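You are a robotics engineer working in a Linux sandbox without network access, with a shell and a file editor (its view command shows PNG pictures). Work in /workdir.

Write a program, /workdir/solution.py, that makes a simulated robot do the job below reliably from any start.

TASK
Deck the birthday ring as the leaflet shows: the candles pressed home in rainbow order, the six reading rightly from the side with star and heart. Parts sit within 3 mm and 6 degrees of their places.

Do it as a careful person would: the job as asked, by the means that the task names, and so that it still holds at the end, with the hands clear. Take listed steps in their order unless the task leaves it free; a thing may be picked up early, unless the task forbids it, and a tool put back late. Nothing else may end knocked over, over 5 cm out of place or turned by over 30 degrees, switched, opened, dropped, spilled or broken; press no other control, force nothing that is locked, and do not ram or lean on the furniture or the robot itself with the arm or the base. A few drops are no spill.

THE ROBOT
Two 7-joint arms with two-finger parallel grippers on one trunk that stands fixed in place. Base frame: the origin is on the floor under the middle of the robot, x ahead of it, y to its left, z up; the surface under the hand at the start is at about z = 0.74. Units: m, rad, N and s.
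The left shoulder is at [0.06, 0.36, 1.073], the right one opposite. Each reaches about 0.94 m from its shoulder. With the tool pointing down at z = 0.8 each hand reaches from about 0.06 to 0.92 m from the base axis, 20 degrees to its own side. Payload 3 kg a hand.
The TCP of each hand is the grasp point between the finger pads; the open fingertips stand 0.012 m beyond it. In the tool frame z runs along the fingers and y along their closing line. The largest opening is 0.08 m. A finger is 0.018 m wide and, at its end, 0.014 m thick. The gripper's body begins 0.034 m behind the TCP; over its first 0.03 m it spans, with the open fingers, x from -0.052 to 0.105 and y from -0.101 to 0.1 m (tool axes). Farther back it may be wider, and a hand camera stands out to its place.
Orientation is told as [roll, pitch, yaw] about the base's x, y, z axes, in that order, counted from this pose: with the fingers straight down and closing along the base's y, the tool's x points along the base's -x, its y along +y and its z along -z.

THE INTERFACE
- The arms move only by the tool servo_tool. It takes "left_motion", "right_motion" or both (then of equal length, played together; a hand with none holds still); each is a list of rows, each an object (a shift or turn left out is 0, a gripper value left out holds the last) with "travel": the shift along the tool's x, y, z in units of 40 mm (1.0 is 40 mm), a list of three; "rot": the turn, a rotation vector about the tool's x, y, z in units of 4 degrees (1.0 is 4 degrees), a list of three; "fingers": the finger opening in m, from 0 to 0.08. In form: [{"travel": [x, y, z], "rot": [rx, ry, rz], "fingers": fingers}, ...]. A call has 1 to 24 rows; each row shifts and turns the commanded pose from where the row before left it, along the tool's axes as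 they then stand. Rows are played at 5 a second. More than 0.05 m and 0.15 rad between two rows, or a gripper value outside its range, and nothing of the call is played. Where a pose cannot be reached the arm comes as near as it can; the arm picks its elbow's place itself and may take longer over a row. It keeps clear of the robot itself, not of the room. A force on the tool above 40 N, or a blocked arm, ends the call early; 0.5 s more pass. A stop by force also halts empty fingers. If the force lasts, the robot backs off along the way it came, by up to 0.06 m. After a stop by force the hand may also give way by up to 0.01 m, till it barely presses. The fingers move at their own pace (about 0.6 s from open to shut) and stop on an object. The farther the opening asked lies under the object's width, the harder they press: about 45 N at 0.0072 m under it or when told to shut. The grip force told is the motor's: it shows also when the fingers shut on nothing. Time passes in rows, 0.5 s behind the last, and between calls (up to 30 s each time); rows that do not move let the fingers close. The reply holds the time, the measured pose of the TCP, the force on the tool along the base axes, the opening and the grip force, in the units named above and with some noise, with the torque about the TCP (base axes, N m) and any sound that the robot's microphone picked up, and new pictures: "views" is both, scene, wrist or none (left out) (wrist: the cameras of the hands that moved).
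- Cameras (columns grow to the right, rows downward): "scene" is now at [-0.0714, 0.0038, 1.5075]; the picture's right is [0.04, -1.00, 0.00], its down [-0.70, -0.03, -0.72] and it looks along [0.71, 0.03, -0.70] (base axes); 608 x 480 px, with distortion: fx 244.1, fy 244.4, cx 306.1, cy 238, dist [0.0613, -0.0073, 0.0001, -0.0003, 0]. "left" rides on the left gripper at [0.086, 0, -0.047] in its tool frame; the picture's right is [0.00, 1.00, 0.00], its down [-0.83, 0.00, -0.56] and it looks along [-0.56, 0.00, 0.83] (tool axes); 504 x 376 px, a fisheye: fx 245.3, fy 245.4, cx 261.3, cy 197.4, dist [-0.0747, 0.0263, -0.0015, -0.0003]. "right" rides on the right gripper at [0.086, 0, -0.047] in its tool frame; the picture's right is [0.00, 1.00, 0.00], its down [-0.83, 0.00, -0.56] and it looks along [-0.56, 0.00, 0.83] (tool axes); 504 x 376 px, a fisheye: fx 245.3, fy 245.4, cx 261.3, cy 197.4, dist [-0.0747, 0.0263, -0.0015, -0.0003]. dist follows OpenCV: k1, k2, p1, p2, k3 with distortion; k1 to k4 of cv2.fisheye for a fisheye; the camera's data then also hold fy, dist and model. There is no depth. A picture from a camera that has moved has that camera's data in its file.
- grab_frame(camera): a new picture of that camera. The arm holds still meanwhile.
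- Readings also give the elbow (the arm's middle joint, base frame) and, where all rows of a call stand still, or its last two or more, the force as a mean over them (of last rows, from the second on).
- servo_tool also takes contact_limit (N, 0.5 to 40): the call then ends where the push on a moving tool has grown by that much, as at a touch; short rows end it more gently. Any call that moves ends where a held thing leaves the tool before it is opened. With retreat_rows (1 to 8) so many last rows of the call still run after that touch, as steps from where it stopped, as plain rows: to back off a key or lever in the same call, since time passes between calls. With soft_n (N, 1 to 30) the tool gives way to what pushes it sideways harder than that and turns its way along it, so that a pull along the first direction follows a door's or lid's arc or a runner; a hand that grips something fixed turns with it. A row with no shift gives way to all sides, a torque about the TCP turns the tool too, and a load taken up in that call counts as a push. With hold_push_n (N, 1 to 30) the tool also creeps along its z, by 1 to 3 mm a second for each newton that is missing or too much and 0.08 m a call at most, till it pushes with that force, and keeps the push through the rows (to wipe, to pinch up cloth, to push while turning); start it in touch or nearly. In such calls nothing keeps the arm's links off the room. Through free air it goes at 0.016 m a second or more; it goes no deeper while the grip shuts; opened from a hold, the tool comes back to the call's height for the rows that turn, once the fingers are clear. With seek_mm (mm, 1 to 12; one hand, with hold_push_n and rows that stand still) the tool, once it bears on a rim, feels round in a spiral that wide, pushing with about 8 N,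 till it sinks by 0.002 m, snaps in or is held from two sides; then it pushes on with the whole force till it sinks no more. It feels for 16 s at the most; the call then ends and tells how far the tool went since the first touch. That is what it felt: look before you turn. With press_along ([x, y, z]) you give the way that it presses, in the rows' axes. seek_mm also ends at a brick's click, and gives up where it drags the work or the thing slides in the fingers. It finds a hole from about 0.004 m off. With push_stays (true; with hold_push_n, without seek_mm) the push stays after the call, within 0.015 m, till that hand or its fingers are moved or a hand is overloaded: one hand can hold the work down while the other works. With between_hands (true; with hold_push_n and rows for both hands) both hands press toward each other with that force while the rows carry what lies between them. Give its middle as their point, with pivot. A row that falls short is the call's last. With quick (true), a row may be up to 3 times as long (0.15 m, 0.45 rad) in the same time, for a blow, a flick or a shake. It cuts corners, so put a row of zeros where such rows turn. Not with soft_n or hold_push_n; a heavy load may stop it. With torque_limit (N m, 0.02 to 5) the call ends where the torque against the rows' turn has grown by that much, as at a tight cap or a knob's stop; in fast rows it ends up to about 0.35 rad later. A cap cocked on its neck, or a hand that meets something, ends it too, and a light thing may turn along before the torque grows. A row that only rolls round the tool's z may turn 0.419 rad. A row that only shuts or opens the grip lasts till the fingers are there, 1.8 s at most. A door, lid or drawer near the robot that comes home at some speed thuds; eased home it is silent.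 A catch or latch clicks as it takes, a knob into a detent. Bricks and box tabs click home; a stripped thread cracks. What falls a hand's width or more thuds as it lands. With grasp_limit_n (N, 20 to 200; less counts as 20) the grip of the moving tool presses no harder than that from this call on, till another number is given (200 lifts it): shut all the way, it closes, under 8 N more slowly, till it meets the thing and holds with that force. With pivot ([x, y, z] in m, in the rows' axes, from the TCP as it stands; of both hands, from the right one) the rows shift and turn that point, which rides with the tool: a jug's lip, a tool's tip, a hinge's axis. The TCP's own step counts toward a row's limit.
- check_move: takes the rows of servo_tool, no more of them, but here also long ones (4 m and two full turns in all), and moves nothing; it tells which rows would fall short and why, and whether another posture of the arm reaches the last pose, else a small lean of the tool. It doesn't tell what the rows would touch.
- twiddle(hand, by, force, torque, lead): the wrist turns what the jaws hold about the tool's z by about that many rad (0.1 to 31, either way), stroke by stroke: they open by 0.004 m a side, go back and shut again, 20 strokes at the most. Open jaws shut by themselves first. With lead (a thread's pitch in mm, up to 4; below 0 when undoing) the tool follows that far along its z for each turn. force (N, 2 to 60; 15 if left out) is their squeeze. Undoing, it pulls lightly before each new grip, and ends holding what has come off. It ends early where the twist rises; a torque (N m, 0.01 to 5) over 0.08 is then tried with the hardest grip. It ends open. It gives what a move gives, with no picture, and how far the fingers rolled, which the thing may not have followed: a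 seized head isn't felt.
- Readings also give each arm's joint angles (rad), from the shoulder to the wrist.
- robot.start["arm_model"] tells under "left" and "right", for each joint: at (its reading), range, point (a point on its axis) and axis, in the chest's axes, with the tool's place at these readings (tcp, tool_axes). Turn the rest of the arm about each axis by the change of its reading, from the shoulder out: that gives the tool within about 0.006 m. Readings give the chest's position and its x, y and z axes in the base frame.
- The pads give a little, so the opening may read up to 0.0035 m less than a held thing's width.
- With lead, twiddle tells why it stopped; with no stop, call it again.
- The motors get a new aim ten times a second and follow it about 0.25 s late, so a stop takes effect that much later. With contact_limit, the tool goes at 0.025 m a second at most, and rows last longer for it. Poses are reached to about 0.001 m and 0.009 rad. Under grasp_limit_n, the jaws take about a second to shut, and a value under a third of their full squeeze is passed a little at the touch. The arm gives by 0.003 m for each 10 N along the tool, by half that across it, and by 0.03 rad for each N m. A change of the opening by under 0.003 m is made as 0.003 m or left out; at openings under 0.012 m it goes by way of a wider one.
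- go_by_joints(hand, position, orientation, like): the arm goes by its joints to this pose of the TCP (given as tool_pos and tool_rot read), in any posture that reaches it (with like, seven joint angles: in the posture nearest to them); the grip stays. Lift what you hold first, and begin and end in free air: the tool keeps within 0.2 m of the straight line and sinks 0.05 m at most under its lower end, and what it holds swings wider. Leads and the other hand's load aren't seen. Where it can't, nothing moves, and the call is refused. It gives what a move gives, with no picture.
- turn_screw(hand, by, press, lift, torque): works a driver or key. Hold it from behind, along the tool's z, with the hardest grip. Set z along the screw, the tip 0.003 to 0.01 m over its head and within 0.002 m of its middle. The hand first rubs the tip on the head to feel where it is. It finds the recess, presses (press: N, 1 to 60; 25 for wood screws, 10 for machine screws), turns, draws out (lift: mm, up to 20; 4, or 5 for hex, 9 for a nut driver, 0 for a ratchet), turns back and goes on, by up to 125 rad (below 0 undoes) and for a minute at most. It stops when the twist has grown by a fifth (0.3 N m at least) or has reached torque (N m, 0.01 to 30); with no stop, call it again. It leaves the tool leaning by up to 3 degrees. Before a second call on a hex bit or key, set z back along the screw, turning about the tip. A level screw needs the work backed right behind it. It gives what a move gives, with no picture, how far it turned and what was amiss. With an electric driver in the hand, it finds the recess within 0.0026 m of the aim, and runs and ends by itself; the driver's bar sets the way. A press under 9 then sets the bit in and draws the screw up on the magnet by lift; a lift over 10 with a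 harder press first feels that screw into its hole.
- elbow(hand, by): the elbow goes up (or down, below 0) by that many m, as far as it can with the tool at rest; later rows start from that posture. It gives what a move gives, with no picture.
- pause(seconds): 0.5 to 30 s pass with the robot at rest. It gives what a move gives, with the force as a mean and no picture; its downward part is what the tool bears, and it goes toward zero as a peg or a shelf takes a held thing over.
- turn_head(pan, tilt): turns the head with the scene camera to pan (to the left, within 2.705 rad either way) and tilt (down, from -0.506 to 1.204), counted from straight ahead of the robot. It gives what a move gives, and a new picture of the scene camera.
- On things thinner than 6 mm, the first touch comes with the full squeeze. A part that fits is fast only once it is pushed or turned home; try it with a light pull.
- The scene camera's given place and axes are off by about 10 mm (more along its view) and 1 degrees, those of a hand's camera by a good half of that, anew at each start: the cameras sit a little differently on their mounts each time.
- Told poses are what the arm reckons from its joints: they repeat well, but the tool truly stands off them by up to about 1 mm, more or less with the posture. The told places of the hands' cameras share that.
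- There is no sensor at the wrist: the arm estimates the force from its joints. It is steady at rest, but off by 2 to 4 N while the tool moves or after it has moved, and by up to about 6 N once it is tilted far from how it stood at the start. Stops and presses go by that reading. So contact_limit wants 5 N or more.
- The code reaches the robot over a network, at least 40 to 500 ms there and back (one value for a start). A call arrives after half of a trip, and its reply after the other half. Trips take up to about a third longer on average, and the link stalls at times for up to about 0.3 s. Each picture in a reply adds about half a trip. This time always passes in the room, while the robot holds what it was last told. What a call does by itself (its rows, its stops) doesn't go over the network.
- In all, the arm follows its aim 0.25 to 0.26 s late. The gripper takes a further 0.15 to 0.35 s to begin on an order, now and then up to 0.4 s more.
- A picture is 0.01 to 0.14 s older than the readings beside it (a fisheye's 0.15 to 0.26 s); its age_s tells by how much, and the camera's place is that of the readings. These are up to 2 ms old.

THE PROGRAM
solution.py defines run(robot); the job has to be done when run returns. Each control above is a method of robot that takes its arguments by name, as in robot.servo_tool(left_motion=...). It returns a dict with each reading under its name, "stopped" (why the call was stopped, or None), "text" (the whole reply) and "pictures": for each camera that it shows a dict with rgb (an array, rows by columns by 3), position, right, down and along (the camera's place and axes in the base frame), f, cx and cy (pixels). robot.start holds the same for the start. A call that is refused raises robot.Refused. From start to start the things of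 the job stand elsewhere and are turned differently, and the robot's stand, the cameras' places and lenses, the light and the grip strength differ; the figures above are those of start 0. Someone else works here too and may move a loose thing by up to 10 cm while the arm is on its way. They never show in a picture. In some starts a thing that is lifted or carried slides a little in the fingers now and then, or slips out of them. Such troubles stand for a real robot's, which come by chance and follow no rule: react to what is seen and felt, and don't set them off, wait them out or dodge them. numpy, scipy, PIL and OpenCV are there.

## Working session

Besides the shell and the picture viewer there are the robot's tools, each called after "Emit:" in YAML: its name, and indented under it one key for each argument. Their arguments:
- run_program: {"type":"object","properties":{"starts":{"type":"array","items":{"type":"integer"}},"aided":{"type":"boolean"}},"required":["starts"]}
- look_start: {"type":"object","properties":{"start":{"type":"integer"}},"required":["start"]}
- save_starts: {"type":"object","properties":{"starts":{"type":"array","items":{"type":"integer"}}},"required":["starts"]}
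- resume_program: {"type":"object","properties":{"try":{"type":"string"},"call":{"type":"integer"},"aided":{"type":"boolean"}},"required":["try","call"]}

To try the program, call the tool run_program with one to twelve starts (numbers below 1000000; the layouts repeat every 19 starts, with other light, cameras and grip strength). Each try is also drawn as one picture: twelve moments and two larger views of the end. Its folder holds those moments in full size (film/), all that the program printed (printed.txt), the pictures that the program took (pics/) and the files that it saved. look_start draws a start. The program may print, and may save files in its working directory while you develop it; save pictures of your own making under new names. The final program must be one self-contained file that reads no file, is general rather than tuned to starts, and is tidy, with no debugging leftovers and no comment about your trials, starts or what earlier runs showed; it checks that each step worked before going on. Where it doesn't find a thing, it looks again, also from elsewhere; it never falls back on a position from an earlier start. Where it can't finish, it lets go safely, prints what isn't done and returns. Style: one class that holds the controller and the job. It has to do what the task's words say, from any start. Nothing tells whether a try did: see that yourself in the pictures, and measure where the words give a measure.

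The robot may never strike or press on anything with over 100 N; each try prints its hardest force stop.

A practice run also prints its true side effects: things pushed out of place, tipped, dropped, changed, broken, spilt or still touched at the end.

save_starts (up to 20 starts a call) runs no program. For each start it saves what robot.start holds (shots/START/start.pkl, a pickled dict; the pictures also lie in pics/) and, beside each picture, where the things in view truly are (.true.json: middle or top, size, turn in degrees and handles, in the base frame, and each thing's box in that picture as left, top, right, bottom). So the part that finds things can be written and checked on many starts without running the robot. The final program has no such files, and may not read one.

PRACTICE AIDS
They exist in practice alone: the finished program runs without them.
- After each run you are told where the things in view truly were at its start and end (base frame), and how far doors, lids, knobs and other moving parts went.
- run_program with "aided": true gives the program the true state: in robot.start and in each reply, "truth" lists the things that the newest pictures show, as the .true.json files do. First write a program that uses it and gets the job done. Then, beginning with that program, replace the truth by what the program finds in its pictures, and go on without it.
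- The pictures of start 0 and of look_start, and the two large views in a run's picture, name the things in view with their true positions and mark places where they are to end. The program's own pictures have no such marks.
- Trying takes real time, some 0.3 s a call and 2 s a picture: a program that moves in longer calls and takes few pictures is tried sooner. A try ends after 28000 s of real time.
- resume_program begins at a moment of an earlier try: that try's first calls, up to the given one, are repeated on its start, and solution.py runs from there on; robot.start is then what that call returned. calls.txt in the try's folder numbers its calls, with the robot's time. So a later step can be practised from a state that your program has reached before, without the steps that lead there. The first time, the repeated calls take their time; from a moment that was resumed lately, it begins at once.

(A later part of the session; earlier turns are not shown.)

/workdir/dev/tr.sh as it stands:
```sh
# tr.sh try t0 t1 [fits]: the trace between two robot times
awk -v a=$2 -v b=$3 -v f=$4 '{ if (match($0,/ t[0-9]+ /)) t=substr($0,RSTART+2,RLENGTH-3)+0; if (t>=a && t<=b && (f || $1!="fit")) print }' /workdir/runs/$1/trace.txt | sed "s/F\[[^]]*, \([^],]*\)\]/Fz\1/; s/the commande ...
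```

Emit:
run_program:
  starts: [17,3,0,5,6,10]
  aided: true

```text
start 17: the program ran to its end; ended at 685 s after 323 calls; force stops 0; side effects: none; picture: runs/031_start17/film.png
truly, at the start (base frame, m): birthday ring middle [0.601, -0.065, 0.753], turned -106.0 degrees; number six middle [0.678, 0.225, 0.801], turned -29.0 degrees; wooden star middle [0.654, 0.182, 0.785], turned -29.0 degrees; wooden heart middle [0.703, 0.269, 0.783], turned -29.0 degrees; birthday candle middle [0.66, -0.394, 0.797], turned -116.0 degrees; birthday candle middle [0.584, -0.412, 0.797], turned -116.0 degrees; birthday candle middle [0.628, -0.323, 0.797], turned -116.0 degrees; birthday candle middle [0.638, -0.439, 0.797], turned -116.0 degrees; birthday candle middle [0.606, -0.368, 0.797], turned -116.0 degrees; birthday candle middle [0.682, -0.349, 0.797], turned -116.0 degrees; figure holder middle [0.678, 0.225, 0.753], turned -119.0 degrees; leaflet middle [0.905, -0.005, 0.873], turned -93.0 degrees; candle block middle [0.633, -0.381, 0.754], turned -116.0 degrees
truly, at the end (base frame, m): birthday ring middle [0.601, -0.066, 0.753], turned -106.0 degrees; number six middle [0.697, -0.092, 0.801], turned -106.0 degrees; wooden star middle [0.785, 0.055, 0.744], turned -179.0 degrees; wooden heart middle [0.501, -0.074, 0.783], turned -105.0 degrees; birthday candle middle [0.576, 0.031, 0.798], turned -124.0 degrees; birthday candle middle [0.644, 0.024, 0.798], turned -118.0 degrees; birthday candle middle [0.692, -0.024, 0.798], turned 17.0 degrees; birthday candle middle [0.657, -0.148, 0.798], turned -43.0 degrees; birthday candle middle [0.591, -0.165, 0.798], turned -87.0 degrees; birthday candle middle [0.53, -0.136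, 0.798], turned -104.0 degrees; card game middle [0.34, 0.8, 0.749], turned 4.0 degrees; raisin box middle [0.48, 0.82, 0.749], turned -10.0 degrees; candle block middle [0.633, -0.381, 0.754], turned -116.0 degrees
! transfer six t86
! transfer six t151
! transfer red t435
! transfer star t544
Not at its place: star.
cpu 66 s

start 3: the program ran to its end; ended at 916 s after 500 calls; force stops 0; side effects: none; picture: runs/031_start3/film.png
truly, at the start (base frame, m): birthday ring middle [0.551, -0.005, 0.753], turned 92.0 degrees; number six middle [0.547, 0.25, 0.801], turned -24.0 degrees; wooden star middle [0.527, 0.204, 0.785], turned -24.0 degrees; wooden heart middle [0.566, 0.296, 0.783], turned -24.0 degrees; birthday candle middle [0.636, -0.327, 0.797], turned -111.0 degrees; birthday candle middle [0.561, -0.351, 0.797], turned -111.0 degrees; birthday candle middle [0.598, -0.258, 0.797], turned -111.0 degrees; birthday candle middle [0.617, -0.373, 0.797], turned -111.0 degrees; birthday candle middle [0.58, -0.305, 0.797], turned -111.0 degrees; birthday candle middle [0.654, -0.28, 0.797], turned -111.0 degrees; figure holder middle [0.547, 0.25, 0.753], turned -114.0 degrees; candle block middle [0.608, -0.316, 0.754], turned -111.0 degrees; leaflet middle [0.859, -0.056, 0.873], turned -87.0 degrees
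truly, at the end (base frame, m): birthday ring middle [0.551, -0.006, 0.753], turned 92.0 degrees; number six middle [0.451, -0.01, 0.801], turned 92.0 degrees; wooden star middle [0.646, -0.037, 0.785], turned -88.0 degrees; wooden heart middle [0.563, 0.008, 0.744], turned 7.0 degrees; birthday candle middle [0.604, -0.091, 0.798], turned -35.0 degrees; birthday candle middle [0.537, -0.105, 0.798], turned -80.0 degrees; birthday candle middle [0.477, -0.073, 0.798], turned -64.0 degrees; birthday candle middle [0.472, 0.055, 0.798], turned -109.0 degrees; birthday candle middle [0.53, 0.092, 0.798], turned -124.0 degrees; birthday candle middle [0.598, 0.083, 0.798], turned -94.0 degrees; card game middle [0.34, 0.85, 0.749], turned 4.0 degrees
! transfer six t88
! transfer heart t426
! lower  t500
! transfer heart t504
! lower  t656
! transfer heart t659
! transfer star t727
! transfer star t769
Not at its place: heart.
cpu 83 s

start 0: the program ran to its end; ended at 1167 s after 585 calls; force stops 0; side effects: none; picture: runs/031_start0/film.png
truly, at the start (base frame, m): birthday ring middle [0.744, 0.133, 0.753], turned -171.0 degrees; number six middle [0.791, 0.413, 0.801], turned -3.0 degrees; wooden star middle [0.788, 0.363, 0.785], turned -3.0 degrees; wooden heart middle [0.794, 0.463, 0.783], turned -3.0 degrees; birthday candle middle [0.734, -0.168, 0.797], turned -86.0 degrees; birthday candle middle [0.677, -0.221, 0.797], turned -86.0 degrees; birthday candle middle [0.671, -0.122, 0.797], turned -86.0 degrees; birthday candle middle [0.737, -0.218, 0.797], turned -86.0 degrees; birthday candle middle [0.674, -0.172, 0.797], turned -86.0 degrees; birthday candle middle [0.731, -0.118, 0.797], turned -86.0 degrees; candle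 block middle [0.704, -0.17, 0.754], turned -86.0 degrees; figure holder middle [0.791, 0.413, 0.753], turned -93.0 degrees
truly, at the end (base frame, m): birthday ring middle [0.744, 0.132, 0.753], turned -171.0 degrees; number six middle [0.759, 0.034, 0.801], turned -171.0 degrees; wooden star middle [0.492, -0.001, 0.744], turned -134.0 degrees; wooden heart middle [0.695, 0.219, 0.783], turned 9.0 degrees; birthday candle middle [0.821, 0.196, 0.798], turned -109.0 degrees; birthday candle middle [0.844, 0.131, 0.798], turned -48.0 degrees; birthday candle middle [0.819, 0.067, 0.798], turned -64.0 degrees; birthday candle middle [0.692, 0.046, 0.798], turned -108.0 degrees; birthday candle middle [0.649, 0.099, 0.798], turned -60.0 degrees; birthday candle middle [0.65, 0.168, 0.798], turned -60.0 degrees
! transfer six t84
! transfer yellow t197
! transfer heart t440
! transfer star t542
! transfer star t674
! transfer star t719
! transfer star t760
! transfer star t804
! transfer star t868
! lower  t977
! transfer star t982
! transfer star t1048
Not at its place: star.
cpu 130 s

start 5: the program ran to its end; ended at 826 s after 370 calls; force stops 0; side effects: none; picture: runs/031_start5/film.png
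truly, at the start (base frame, m): birthday ring middle [0.674, 0.067, 0.753], turned 93.0 degrees; number six middle [0.67, 0.334, 0.801], turned 18.0 degrees; wooden star middle [0.685, 0.286, 0.785], turned 18.0 degrees; wooden heart middle [0.654, 0.382, 0.783], turned 18.0 degrees; birthday candle middle [0.642, -0.191, 0.797], turned -107.0 degrees; birthday candle middle [0.57, -0.221, 0.797], turned -107.0 degrees; birthday candle middle [0.599, -0.125, 0.797], turned -107.0 degrees; birthday candle middle [0.627, -0.239, 0.797], turned -107.0 degrees; birthday candle middle [0.584, -0.173, 0.797], turned -107.0 degrees; birthday candle middle [0.656, -0.143, 0.797], turned -107.0 degrees; candle block middle [0.613, -0.182, 0.754], turned -107.0 degrees; figure holder middle [0.67, 0.334, 0.753], turned -72.0 degrees
truly, at the end (base frame, m): birthday ring middle [0.674, 0.067, 0.753], turned 93.0 degrees; number six middle [0.574, 0.062, 0.801], turned 93.0 degrees; wooden star middle [0.769, 0.038, 0.785], turned -87.0 degrees; wooden heart middle [0.765, 0.107, 0.783], turned -87.0 degrees; birthday candle middle [0.728, -0.017, 0.798], turned -43.0 degrees; birthday candle middle [0.662, -0.032, 0.798], turned -88.0 degrees; birthday candle middle [0.601, -0.001, 0.798], turned -72.0 degrees; birthday candle middle [0.594, 0.127, 0.798], turned -118.0 degrees; birthday candle middle [0.651, 0.164, 0.798], turned -73.0 degrees; birthday candle middle [0.719, 0.156, 0.798], turned -102.0 degrees
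! transfer six t94
! transfer six t169
! transfer star t608
! transfer star t677
! transfer star t755
The ring is decked.
cpu 75 s

start 6: the program ran to its end; ended at 1682 s after 687 calls; force stops 0; side effects: none; picture: runs/031_start6/film.png
truly, at the start (base frame, m): birthday ring middle [0.637, -0.118, 0.753], turned 90.0 degrees; number six middle [0.556, 0.172, 0.801], turned 2.0 degrees; wooden star middle [0.558, 0.122, 0.785], turned 2.0 degrees; wooden heart middle [0.555, 0.222, 0.783], turned 2.0 degrees; birthday candle middle [0.577, -0.359, 0.797], turned -62.0 degrees; birthday candle middle [0.547, -0.431, 0.797], turned -62.0 degrees; birthday candle middle [0.501, -0.342, 0.797], turned -62.0 degrees; birthday candle middle [0.6, -0.403, 0.797], turned -62.0 degrees; birthday candle middle [0.524, -0.387, 0.797], turned -62.0 degrees; birthday candle middle [0.554, -0.315, 0.797], turned -62.0 degrees; candle block middle [0.551, -0.373, 0.754], turned -62.0 degrees; figure holder middle [0.556, 0.172, 0.753], turned -88.0 degrees; leaflet middle [0.911, 0.024, 0.873], turned -94.0 degrees
truly, at the end (base frame, m): birthday ring middle [0.637, -0.118, 0.753], turned 90.0 degrees; number six middle [0.537, -0.118, 0.801], turned 90.0 degrees; wooden star middle [0.731, -0.152, 0.785], turned -89.0 degrees; wooden heart middle [0.731, -0.084, 0.783], turned 90.0 degrees; birthday candle middle [0.687, -0.204, 0.798], turned 12.0 degrees; birthday candle middle [0.62, -0.216, 0.798], turned -16.0 degrees; birthday candle middle [0.561, -0.182, 0.798], turned 14.0 degrees; birthday candle middle [0.379, -0.202, 0.747], turned -45.0 degrees; birthday candle middle [0.62, -0.019, 0.798], turned 108.0 degrees; birthday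 candle middle [0.687, -0.031, 0.798], turned -46.0 degrees; candle block middle [0.551, -0.373, 0.754], turned -62.0 degrees; raisin box middle [0.48, 0.82, 0.749], turned -10.0 degrees
! transfer six t97
! transfer six t174
! transfer green t301
! transfer green t372
! transfer green t426
! transfer green t486
! transfer green t553
! transfer green t630
! transfer green t694
! transfer green t758
! transfer blue t859
! transfer heart t1105
! transfer heart t1185
! transfer heart t1265
! transfer star t1351
! transfer star t1429
! transfer star t1507
Not at its place: green.
cpu 208 s

start 10: the program ran to its end; ended at 804 s after 387 calls; force stops 0; side effects: none; picture: runs/031_start10/film.png
truly, at the start (base frame, m): birthday ring middle [0.636, -0.024, 0.753], turned -21.0 degrees; number six middle [0.592, 0.248, 0.801], turned 8.0 degrees; wooden star middle [0.6, 0.198, 0.785], turned 8.0 degrees; wooden heart middle [0.585, 0.297, 0.783], turned 8.0 degrees; birthday candle middle [0.725, -0.315, 0.797], turned -109.0 degrees; birthday candle middle [0.652, -0.342, 0.797], turned -109.0 degrees; birthday candle middle [0.685, -0.248, 0.797], turned -109.0 degrees; birthday candle middle [0.708, -0.362, 0.797], turned -109.0 degrees; birthday candle middle [0.668, -0.295, 0.797], turned -109.0 degrees; birthday candle middle [0.741, -0.268, 0.797], turned -109.0 degrees; figure holder middle [0.592, 0.248, 0.753], turned -82.0 degrees; candle block middle [0.697, -0.305, 0.754], turned -109.0 degrees
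truly, at the end (base frame, m): birthday ring middle [0.635, -0.024, 0.753], turned -21.0 degrees; number six middle [0.671, 0.069, 0.801], turned -22.0 degrees; wooden star middle [0.569, -0.099, 0.785], turned 158.0 degrees; wooden heart middle [0.632, -0.124, 0.783], turned -21.0 degrees; birthday candle middle [0.536, -0.039, 0.798], turned -86.0 degrees; birthday candle middle [0.55, 0.028, 0.798], turned -87.0 degrees; birthday candle middle [0.603, 0.071, 0.798], turned -116.0 degrees; birthday candle middle [0.723, 0.024, 0.798], turned -41.0 degrees; birthday candle middle [0.733, -0.044, 0.798], turned 4.0 degrees; birthday candle middle [0.697, -0.102, 0.798], turned -41.0 degrees
! transfer six t89
! transfer six t158
! transfer star t548
! transfer star t614
! transfer star t717
The ring is decked.
cpu 78 s
```

```bash
cd /workdir && python3 dev/summ.py '031*' | cut -c1-330; F='note green\|TRANSFER\|c8\|grasp\|held\|SET\|reach'; W=140 sh dev/tr.sh 031_start6 300 560 | grep "$F" | grep -v "pic8" | cut -c1-125 | head -40
```

```text
031_start0 six:l0INJB! six:l1 gre:r1* yel:l0INJB! yel:l1* ora:l1* blu:r1* red:l1* pur:r1* hea:l0INJB! hea:l1 sta:l0INJB! sta:l14>NoneB! sta:l0>None! sta:l0>None! sta:l0>None! sta:l1>NoneB! sta:l10>NoneB! sta:l1>NoneB!
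031_start3 six:r0INJB! six:l2 gre:r1* yel:r1* blu:r1* ora:r1* pur:r1* red:r1* hea:l0INJB! hea:l1>NoneBDROPTHUD! hea:l14>NoneB! NOPLAN:heart sta:l0DROPINJB! NOPLAN:heart sta:l0DROPB! NOPLAN:heart sta:l1 NOPLAN:heart
031_start5 six:l0INJB! six:l1>NoneB! six:r3(slid4) gre:r1* yel:r1* blu:l1* ora:r1* pur:l1* red:r1* hea:l1 sta:l0INJTHUDB! sta:l1>NoneB! sta:l1>NoneB! sta:l1
031_start6 six:r0INJB! six:l1>NoneB! six:r1 gre:r0INJB! gre:r1>NoneB! gre:l0! gre:l0! gre:l0! gre:l0! gre:l0! gre:l0! yel:r1* blu:r0INJB! blu:l1* ora:r1* pur:r1* red:r1* hea:r0INJB! hea:r1>NoneB! hea:l1>NoneB! hea:r1 sta:r0INJB! sta:r1>NoneB! sta:l1>NoneB! sta:r1
031_start10 six:l0INJB! six:l1>NoneB! six:r1 gre:r1* yel:r1* blu:r1* ora:r1* pur:r1* red:r1* hea:l1 sta:l0INJB! sta:l1>NoneB! sta:l8>NoneB! sta:l1 ?orange ?orange
031_start17 six:l0INJB! six:l1>NoneB! six:l1 gre:r1* ?yellow yel:r1* blu:r1* ora:r1* pur:r1* red:r0INJB! red:r1* hea:l1 sta:l0INJB! NOPLAN:star
 note green loose 1.54 <602.9 -410.5 784.0 y118.3 l64.2> axis [0.427, -0.793, -0.435]
TRANSFER green plan(right None 8.8 <-7.4 -0.0 48.4 y-180.0 l75.0>)
 note green 1.66 <602.8 -410.5 784.1 y118.5 l64.1> axis [0.43, -0.79, -0.437]
 ~22 r <625.8 -451.1 770.1 y-61.5 l10.8> Fz-0.4 w0.0319 t353 c8 
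 ~3 r <625.7 -451.2 770.0 y-61.5 l10.8> Fz-0.4 w0.0141 t355 {'grasp_limit_n': 200} 
 SET_DOWN green <412.5 -167.5 747.5 y-135.0 l90.0> 0.032
 ~10 r <378.8 -202.1 758.9 y-135.2 l14.6> Fz-0.1 w0.0141 t368 c8 
 ~16 r <303.0 -235.9 960.9 y-131.5 l9.9> Fz-1.3 w0.0802 t388 ['right hand out of reach, approached as far as the arm can: row
 ~5 r <303.0 -235.9 961.9 y-132.0 l9.8> Fz-1.5 w0.0802 t390 ['right hand out of reach, approached as far as the arm can: row 
 ~5 r <303.0 -235.9 961.9 y-132.5 l9.8> Fz-1.8 w0.0802 t391 ['right hand out of reach, approached as far as the arm can: row 
 ~5 r <302.9 -235.9 962.9 y-133.1 l10.2> Fz-1.6 w0.0802 t392 ['right hand out of reach, approached as far as the arm can: row
 ~5 r <302.9 -235.9 962.9 y-133.6 l10.2> Fz-1.5 w0.0802 t393 ['right hand out of reach, approached as far as the arm can: row
 note green loose 1.79 <412.3 -167.7 747.5 y-134.8 l90.0> axis [-0.704, -0.71, 0.0]
TRANSFER green plan(left green 5.2 <-10.2 -0.0 72.0 y-180.0 l50.0>)
 ~31 l <362.5 -15.5 985.4 y84.8 l29.6> Fz3.1 w0.0315 t420 ['left hand out of reach, approached as far as the arm can: row 1 (
 ~23 l <362.2 -16.9 984.5 y84.8 l29.6> Fz2.6 w0.0315 t420 ['left hand out of reach, approached as far as the arm can: row 1 (
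 ~23 l <362.1 -16.9 984.7 y84.8 l29.6> Fz2.7 w0.0315 t422 ['left hand out of reach, approached as far as the arm can: row 1 (
 ~23 l <362.1 -16.9 984.7 y84.8 l29.6> Fz2.7 w0.0315 t423 ['left hand out of reach, approached as far as the arm can: row 1 (
 ~23 l <362.1 -16.9 984.7 y84.8 l29.6> Fz2.8 w0.0315 t424 ['left hand out of reach, approached as far as the arm can: row 1 (
 ~15 r <303.0 -235.9 960.3 y-131.4 l10.0> Fz0.4 w0.0802 t448 ['right hand out of reach, approached as far as the arm can: row
 ~5 r <303.1 -236.1 961.2 y-131.9 l10.0> Fz-0.2 w0.0802 t449 ['right hand out of reach, approached as far as the arm can: row
 ~5 r <303.1 -236.0 961.2 y-132.3 l10.0> Fz0.1 w0.0802 t450 ['right hand out of reach, approached as far as the arm can: row 
 ~5 r <303.6 -236.0 961.8 y-132.8 l10.0> Fz-0.6 w0.0802 t451 ['right hand out of reach, approached as far as the arm can: row
 ~5 r <303.5 -236.5 962.8 y-133.4 l10.4> Fz-0.1 w0.0802 t452 ['right hand out of reach, approached as far as the arm can: row
 note green loose 1.79 <412.4 -167.8 747.5 y-134.8 l90.0> axis [-0.705, -0.709, 0.0]
TRANSFER green plan(left green 5.1 <-10.2 -0.0 52.0 y-180.0 l45.0>)
 ~32 l <375.2 -100.5 972.6 y65.9 l39.0> Fz0.5 w0.0319 t480 ['left hand out of reach, approached as far as the arm can: row 2 
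 ~14 l <375.3 -108.9 965.0 y64.4 l39.6> Fz1.2 w0.0319 t481 ['left hand out of reach, approached as far as the arm can: row 2 
 ~13 l <375.4 -108.9 965.1 y64.4 l39.6> Fz1.3 w0.0319 t482 ['left hand out of reach, approached as far as the arm can: row 1 
 ~13 l <375.3 -108.9 965.1 y64.4 l39.6> Fz1.0 w0.0319 t483 ['left hand out of reach, approached as far as the arm can: row 1 
 ~13 l <375.4 -108.9 965.1 y64.4 l39.6> Fz1.2 w0.0319 t484 ['left hand out of reach, approached as far as the arm can: row 1 
 ~16 r <302.8 -235.7 961.0 y-131.8 l10.0> Fz-1.3 w0.0802 t511 ['right hand out of reach, approached as far as the arm can: ro
 ~5 r <302.8 -235.6 960.9 y-132.2 l9.9> Fz-0.5 w0.0802 t512 ['right hand out of reach, approached as far as the arm can: row 
 ~5 r <302.7 -235.8 961.6 y-133.1 l9.9> Fz-0.8 w0.0802 t513 ['right hand out of reach, approached as far as the arm can: row 
 ~5 r <303.7 -235.9 962.4 y-133.6 l9.9> Fz-0.4 w0.0802 t514 ['right hand out of reach, approached as far as the arm can: row 
 ~5 r <303.6 -236.0 962.4 y-134.1 l10.4> Fz0.2 w0.0802 t515 ['right hand out of reach, approached as far as the arm can: row 
 note green loose 1.77 <412.4 -167.7 747.5 y-134.7 l90.0> axis [-0.703, -0.711, 0.0]
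TRANSFER green plan(left green 6.2 <-10.2 -0.0 72.0 y180.0 l50.0>)
 ~31 l <361.2 -8.0 986.1 y86.5 l29.0> Fz1.5 w0.0315 t543 ['left hand out of reach, approached as far as the arm can: row 1 (r
 ~24 l <361.2 -118.7 929.4 y64.8 l34.9> Fz1.7 w0.0315 t547 ['left hand out of reach, approached as far as the arm can: row 13
```

```bash
cd /workdir && ls dev && wc -l dev/p*.py && cat dev/build.sh && cat dev/p1_const.py
```

```text
bak1
bak2
bak3
bak4
base.py
build.sh
cam.py
check.py
colours.py
debug.py
edit.py
exp1.py
exp2.py
falltest.py
layouts.py
lib.py
p1_const.py
p2_geom.py
p3_vision.py
p4_arm.py
p5_job.py
plantest.py
ringfit.py
show.py
summ.py
tr.sh
worlds.pkl
   68 dev/p1_const.py
  169 dev/p2_geom.py
  438 dev/p3_vision.py
  243 dev/p4_arm.py
  544 dev/p5_job.py
   23 dev/plantest.py
 1485 total
cd /workdir; cat dev/p[1-5]_*.py > solution.py; [ "$1" = final ] || sed "s/DROP = 0.0/DROP = ${1:-0.0}/" dev/debug.py >> solution.py; python3 -m py_compile solution.py; wc -l solution.py
"""Decks the birthday ring: six, candles, heart and star, in the leaflet's order.

Poses are 4 x 4 matrices in the base frame, lengths are in metres. A part's frame lies at
the middle of its foot, with z up along it and x across a figure's face. The ring's frame
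lies at the middle of its top, with y toward the six.
"""
from itertools import product
from types import SimpleNamespace

import cv2
import numpy as np
from scipy.ndimage import gaussian_filter1d
from scipy.spatial.transform import Rotation

HANDS = ("left", "right")
CANDLES = ("red", "orange", "yellow", "green", "blue", "purple")
FIGURES = ("six", "star", "heart")
STEPS = (("six",), ("green", "yellow"), ("blue", "orange"), ("purple", "red"), ("heart", "star"))
# Each part's place, as its angle round the ring in degrees.
PLACES = {"six": 90, "green": 50, "yellow": 130, "blue": 10, "orange": 170,
          "purple": 330, "red": 210, "heart": 290, "star": 250}

TABLE = 0.74
RING_TOP = TABLE + 0.026
FOOT = TABLE + 0.010  # height of a part's foot, in the ring as in its stand
RING_OUTER, RING_INNER, RING_PLACES, BRASS = 0.126, 0.074, 0.100, 0.0168
WORK_AREA = np.array([(0.2, -0.65), (1.1, 0.65)])
SLOT = (0.0105, 0.0043)  # half length and half width
STANDS = {CANDLES: (0.075, 0.055, 0.028), FIGURES: (0.08, 0.045, 0.026)}  # the same, and height
LEAFLET = (0.21, 0.14, 0.265)  # half width, backward lean and height of the standing sheet
LEAFLET_PROP = 0.193  # how far behind its lower edge the prop stands

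# Chroma (red against blue, green against both) of each material, in light and in shade.
CHROMA = {
    "red": [(0.43, -0.26), (0.52, -0.28)], "orange": [(0.44, -0.02), (0.53, -0.07)],
    "yellow": [(0.31, 0.17), (0.42, 0.14)], "green": [(0.0, 0.30), (0.07, 0.28)],
    "blue": [(-0.41, -0.07), (-0.30, -0.06)], "purple": [(-0.16, -0.20), (-0.04, -0.17)],
    "six": [(-0.33, 0.14), (-0.21, 0.15)], "heart": [(0.11, -0.16), (0.20, -0.19)],
    "wood": [(0.19, 0.02), (0.27, 0.02)], "cloth": [(-0.08, 0.02), (-0.15, -0.01)],
    "grey": [(0.01, 0.0)],
}
CHROMA_BINS = 128

SHOULDERS = {"left": np.array([0.06, 0.36, 1.073]), "right": np.array([0.06, -0.36, 1.073])}
SIDE = {"left": 1, "right": -1}
FLANGE, WRIST_OFFSET = 0.207, 0.088  # from the TCP back to the last joint, and on to the wrist
CAMERA = (0.086, 0, -0.047)  # in the tool's frame
STRETCH = 0.712  # farthest use of the wrist from the shoulder
SPIN_MIDDLE, SPIN_RANGE = -0.785, 2.6  # usable travel of the last joint
MAX_LEAN = np.radians(62)  # of the tool
ARM_STIFFNESS = 1800  # N/m
FINGERS_DOWN = np.diag([-1.0, 1.0, -1.0, 1.0])
TRAVEL_HEIGHT = 0.96  # of the TCP, so that a held part clears the standing ones
ABOVE_PARTS = TABLE + 0.124
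RELAY_COST = 3.0  # of setting a part down on its way home, to change hands or grips
MAX_TRIES = 8  # transfers of one part
HOVER = 0.021  # of a part over its seat, from where it is lowered with care
# Where to try next when a part meets a rim: toward the hand's camera and across, in mm.
NUDGES = ((0, 0), (0, 0), (1.5, 0), (-1.5, 0), (0, 1.2), (0, -1.2), (3, 0), (-3, 0),
          (2, 1.6), (-2, -1.6), (2, -1.6), (-2, 1.6), (4.5, 0), (-4.5, 0))
# Where a part is gripped: on solid wood or wax, since the pads can catch in an opening.
GRIP_POINT = {**dict.fromkeys(CANDLES, (0, 0, 0.072)), "six": (-0.007, 0, 0.078),
              "star": (0, 0, 0.056), "heart": (0, 0, 0.055)}
# How far from its foot a fallen part may be gripped: a figure by its waist or its tab.
FALLEN_GRIPS = {**dict.fromkeys(CANDLES, (0.072, 0.052, 0.018)), "six": (0.045, 0.008),
                "star": (0.052, 0.008), "heart": (0.051, 0.008)}
```

```bash
cd /workdir && cat dev/p4_arm.py
```

```text
def tool_pose(position, heading=0.0, tilt=0.0):
    """Fingers down with the camera facing `heading`, then tipped that way by `tilt`."""
    return pose_at(position, heading) @ twist([0, 0, 0, 0, -tilt, 0]) @ FINGERS_DOWN


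def bearing(hand, point):
    x, y = (point - SHOULDERS[hand])[:2]
    return np.arctan2(y, x)


def wrapped(angle):
    return (angle + np.pi) % (2 * np.pi) - np.pi


def arm_state(hand, pose):
    """How far the wrist is from the shoulder, and the last joint from its middle, at a tool pose."""
    x, y, z = (pose[:3, 3] - SHOULDERS[hand]) @ pose[:3, :3] - [0, 0, FLANGE]
    spin = wrapped(SIDE[hand] * np.arctan2(-y, -x) - SPIN_MIDDLE)
    return np.hypot(z, np.hypot(x, y) - WRIST_OFFSET), spin


def within_reach(hand, pose):
    stretch, spin = arm_state(hand, pose)
    return 0.3 < stretch < STRETCH and abs(spin) < SPIN_RANGE


def way_between(hand, start, goal, step=0.04, turn=0.12):
    """Tool poses along a straight way, turning the way round that the last joint allows."""
    headings = [np.arctan2(-pose[0, 1], pose[1, 1]) for pose in (start, goal)]
    swing = wrapped(headings[1] - headings[0])
    needed = (SIDE[hand] * (arm_state(hand, goal)[1] - arm_state(hand, start)[1])
              + bearing(hand, goal[:3, 3]) - bearing(hand, start[:3, 3]))
    swing += 2 * np.pi * np.round((needed - swing) / (2 * np.pi))
    rest = turn_between(pose_at(yaw=swing) @ start, goal)
    count = int(max(distance(start, goal) / step, (abs(swing) + np.linalg.norm(rest)) / turn)) + 1
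    poses = []
    for t in np.arange(1, count + 1) / count:
        poses.append(pose_at(yaw=t * swing) @ start @ twist([0, 0, 0, *(t * rest)]))
        poses[-1][:3, 3] = (1 - t) * start[:3, 3] + t * goal[:3, 3]
    return poses


def rows_along(poses):
    """Rows for servo_tool that lead from the first tool pose through the others."""
    return [{"travel": ((np.linalg.inv(a) @ b)[:3, 3] / 0.04).tolist(),
             "rot": (np.degrees(turn_between(a, b)) / 4).tolist()} for a, b in zip(poses, poses[1:])]


def hand_boxes(opening):
    """The hand as boxes in the tool frame: their middles and half sizes."""
    half = opening / 2
    boxes = np.array([
        [(-0.010, half, -0.008), (0.010, half + 0.015, 0.012)],  # fingertips
        [(-0.010, -half - 0.015, -0.008), (0.010, -half, 0.012)],
        [(-0.012, half, -0.034), (0.012, half + 0.03, -0.008)],  # fingers
        [(-0.012, -half - 0.03, -0.034), (0.012, -half, -0.008)],
        [(-0.021, -0.092, -0.12), (0.021, 0.092, -0.034)],  # palm
        [(-0.014, -0.103, -0.12), (0.014, 0.103, -0.034)],
        [(-0.032, -0.06, -0.12), (0.032, 0.06, -0.062)],
        [(-0.054, -0.02, -0.11), (-0.02, 0.02, -0.042)],  # box opposite the camera
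        [(0.066, -0.022, -0.085), (0.108, 0.022, -0.040)],  # camera and its bracket
        [(0.02, -0.022, -0.115), (0.09, 0.022, -0.058)],
        [(-0.065, -0.065, -0.27), (0.065, 0.065, -0.11)],  # wrist
    ])
    return boxes.mean(1), (boxes[:, 1] - boxes[:, 0]) / 2


def lowest_corners(pose, opening):
    middles, halves = hand_boxes(opening)
    return carry(pose, middles)[:, 2] - halves @ np.abs(pose[2, :3])


def clearance(pose, opening, obstacles):
    """The hand's least distance from balls given as rows of x, y, z and radius."""
    middles, halves = hand_boxes(opening)
    local = (obstacles[:, :3] - pose[:3, 3]) @ pose[:3, :3]
    near = np.abs(local - [0, 0, -0.11]).max(1) < 0.22
    gaps = np.abs(local[near, None] - middles) - halves
    apart = np.linalg.norm(np.maximum(gaps, 0), axis=2) + np.minimum(gaps.max(2), 0)
    over_table = lowest_corners(pose, opening)[4:].min() - TABLE
    return min((apart - obstacles[near, 3:]).min(initial=0.05), over_table)


def part_balls(name, pose):
    if name in CANDLES:
        points, radius = np.linspace([0, 0, 0.0075], [0, 0, 0.0875], 11), 0.0075
    else:
        tab = [(x, 0, z) for x in (-0.008, 0.008) for z in (0.002, 0.01)]
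        points, radius = np.vstack([tab, *FREE_SHAPES[name]]) * [1, 0, 1], 0.002
        points = points[np.unique(np.round(points / 0.005), axis=0, return_index=True)[1]]
    return np.c_[carry(pose, points), np.full(len(points), radius)]


def ring_balls(pose):
    points = np.vstack([circle(radius, 70) for radius in np.linspace(0.081, 0.119, 5)])
    return np.c_[carry(pose, points - [0, 0, 0.009]), np.full(len(points), 0.007)]


def stand_balls(poses, size):
    """The top of the stand in which parts have these poses."""
    feet = np.array([pose[:2, 3] for pose in poses])
    along = np.linalg.svd(feet - feet.mean(0))[2][0]
    top = pose_at([*feet.mean(0), TABLE + size[2] - 0.009], np.arctan2(along[1], along[0]))
    x, y = np.mgrid[-1:1:15j, -1:1:11j].reshape(2, -1) * (np.array(size[:2])[:, None] - 0.006)
    return np.c_[carry(top, np.c_[x, y, 0 * x]), np.full(len(x), 0.007)]


def leaflet_balls(pose):
    """Large balls behind the leaflet's face, and small ones along its edges and its prop's."""
    half, depth, height = LEAFLET
    slant = np.hypot(depth, height)
    across, up = np.mgrid[0.026 - half:half - 0.026:13j, 0.02:slant - 0.026:10j].reshape(2, -1)
    face = leaflet_face(across, up) + 0.021 * np.array([height, 0, -depth]) / slant
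    top = leaflet_face(np.array([-half, half]), slant)
    feet = [leaflet_face(np.array([-half, half]), 0.0) + [back, 0, 0] for back in (0, LEAFLET_PROP)]
    edges = np.vstack([np.linspace(*top, 32)] + [np.linspace(top, f, 24).reshape(-1, 3) for f in feet])
    return np.vstack([np.c_[carry(pose, points), np.full(len(points), radius)]
                      for points, radius in ((face, 0.03), (edges, 0.003))])


def raised(pose):
    return shifted(pose, [0, 0, max(TRAVEL_HEIGHT - pose[2, 3], 0)])


def above_parts(pose, opening):
    """That tool pose, lifted until the whole hand is above the standing parts."""
    return shifted(pose, [0, 0, max(ABOVE_PARTS - lowest_corners(pose, opening).min(), 0)])


def lean_cost(tool):
    lean = np.pi - lean_of(tool)
    return (lean / 0.5) ** 2 if lean < MAX_LEAN else np.inf


def pose_cost(hand, pose, opening, scene):
    """How awkward it is to lower the hand to this pose; infinite where it can't be done."""
    if not (within_reach(hand, pose) and within_reach(hand, raised(pose))):
        return np.inf
    room = min(clearance(pose, opening, scene.balls), clearance(raised(pose), opening, scene.balls))
    if room < 0.003:
        return np.inf
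    stretch, spin = arm_state(hand, pose)
    failures = sum(other == hand and np.abs((pose - tool)[:3] * [1, 1, 1, 15]).max() < 0.2
                   for other, tool in scene.failures)
    return (2 * max(1 - room / 0.012, 0) ** 2 + 1.5 * (max(stretch - 0.67, 0) / 0.04) ** 2
            + 0.1 * abs(spin + SPIN_MIDDLE) + (spin / SPIN_RANGE) ** 8 + lean_cost(pose) + failures)


def best_setting(hand, name, grip, goals, scene):
    """The cheapest of these goals for a part in that grip; the camera should look into the ring."""
    options = []
    for goal in goals:
        tool = goal @ grip
        inward = (scene.ring - tool)[:2, 3]
        facing = inward @ tool[:2, 0] / np.linalg.norm(inward)
        options.append((pose_cost(hand, tool, opening_for(name, grip), scene) + 0.15 * facing, goal))
    return min(options, key=lambda option: option[0])


def by_edges(name, grip):
    return name in FIGURES and abs(grip[0, 1]) > 0.7


def span_of(name, grip):
    """How wide a part is between the pads."""
    if by_edges(name, grip):
        return 0.052 if grip[2, 3] > 0.03 else 0.02
    return 2 * half_thickness(name)


def skew_of(grip):
    """How far a grip's closing line is from lying across the part, as a sine."""
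    return abs(grip[2, 1])


def opening_for(name, grip):
    return min(span_of(name, grip) + (0.017 if name in CANDLES else 0.024) + 0.03 * skew_of(grip), 0.08)


def grips_on(name, pose):
    """Tool poses in the part's frame, in groups that differ only by a turn about its axis."""
    if not fallen(pose):
        return [[turn @ tool_pose(GRIP_POINT[name], heading, tilt) for turn in symmetries(name)]
                for tilt in np.radians(np.arange(-35, 51, 5))
                for heading in ((0, np.pi) if name == "six" else (0,))]
    holds = [((0, 0, z), np.pi / 2 * (name in FIGURES)) for z in FALLEN_GRIPS[name]]
    holds += [(GRIP_POINT[name], 0)] * (name in FIGURES)  # by its faces, should it stand on edge
    groups = []
    for (point, across), heading, tilt, skew in product(
            holds, (0, np.pi), np.radians(np.arange(-180, 180, 5)), (0, -0.6, 0.6)):
        tool = pose_at(yaw=skew) @ pose @ tool_pose(point, heading + across, tilt)
        tool[:3, 3] = carry(pose, point)
        tool[2, 3] += tool[2, 3] - 0.72 * half_thickness(name) - lowest_corners(tool, 0)[0]
        groups.append([np.linalg.inv(pose) @ tool])
    return groups


def picks_of(name, pose, scene, limit):
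    """The ways to take a part for less than that cost, as cost, hand and grip, cheapest first."""
    scene = SimpleNamespace(balls=np.vstack([scene.balls, part_balls(name, pose)]),
                            failures=scene.failures)
    picks = []
    for grips, hand in product(grips_on(name, pose), HANDS):
        if lean_cost(pose @ grips[0]) < limit:
            costs = [pose_cost(hand, pose @ grip, opening_for(name, grip), scene) for grip in grips]
            picks.append((min(costs) + 2 * skew_of(grips[0]), hand, grips[np.argmin(costs)]))
    return sorted((pick for pick in picks if pick[0] < limit), key=lambda pick: pick[0])


def plan_transfer(name, picks, stop, scene, limit):
    """The best of the picks for bringing a part to a stop, if one costs less than the limit.

    A stop is the name of a place in the ring, or None, with the poses that the part may have there.
    """
    place, goals = stop
    best = SimpleNamespace(cost=np.inf)
    for taking, hand, grip in picks:
        shows_foot = skew_of(grip) < 0.01 and np.linalg.norm(carry(grip, CAMERA)[:2]) > 0.05
        at_least = taking + min(lean_cost(goal @ grip) for goal in goals[:2])
        if at_least < limit and (shows_foot or fallen(goals[0])):
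            setting, goal = best_setting(hand, name, grip, goals, scene)
            if taking + setting < limit:
                limit = taking + setting
                best = SimpleNamespace(cost=limit, hand=hand, grip=grip, place=place, goal=goal,
                                       opening=opening_for(name, grip))
    return best


def plan_route(name, pose, stages, scene, limit=np.inf):
    """The first transfer on a part's best way home, by at most one stop from each stage in turn."""
    picks = picks_of(name, pose, scene, limit)
    best = plan_transfer(name, picks, (name, seats_at(name, scene.ring)), scene, limit)
    for index in reversed(range(len(stages))):
        for stop in stages[index]:
            spare = min(best.cost, limit) - RELAY_COST
            first = plan_transfer(name, picks, stop, scene, spare)
            if first.cost < spare:
                rest = plan_route(name, first.goal, stages[index + 1:], scene, spare - first.cost)
                first.cost += RELAY_COST + rest.cost
                best = min(best, first, key=lambda plan: plan.cost)
    return best
```

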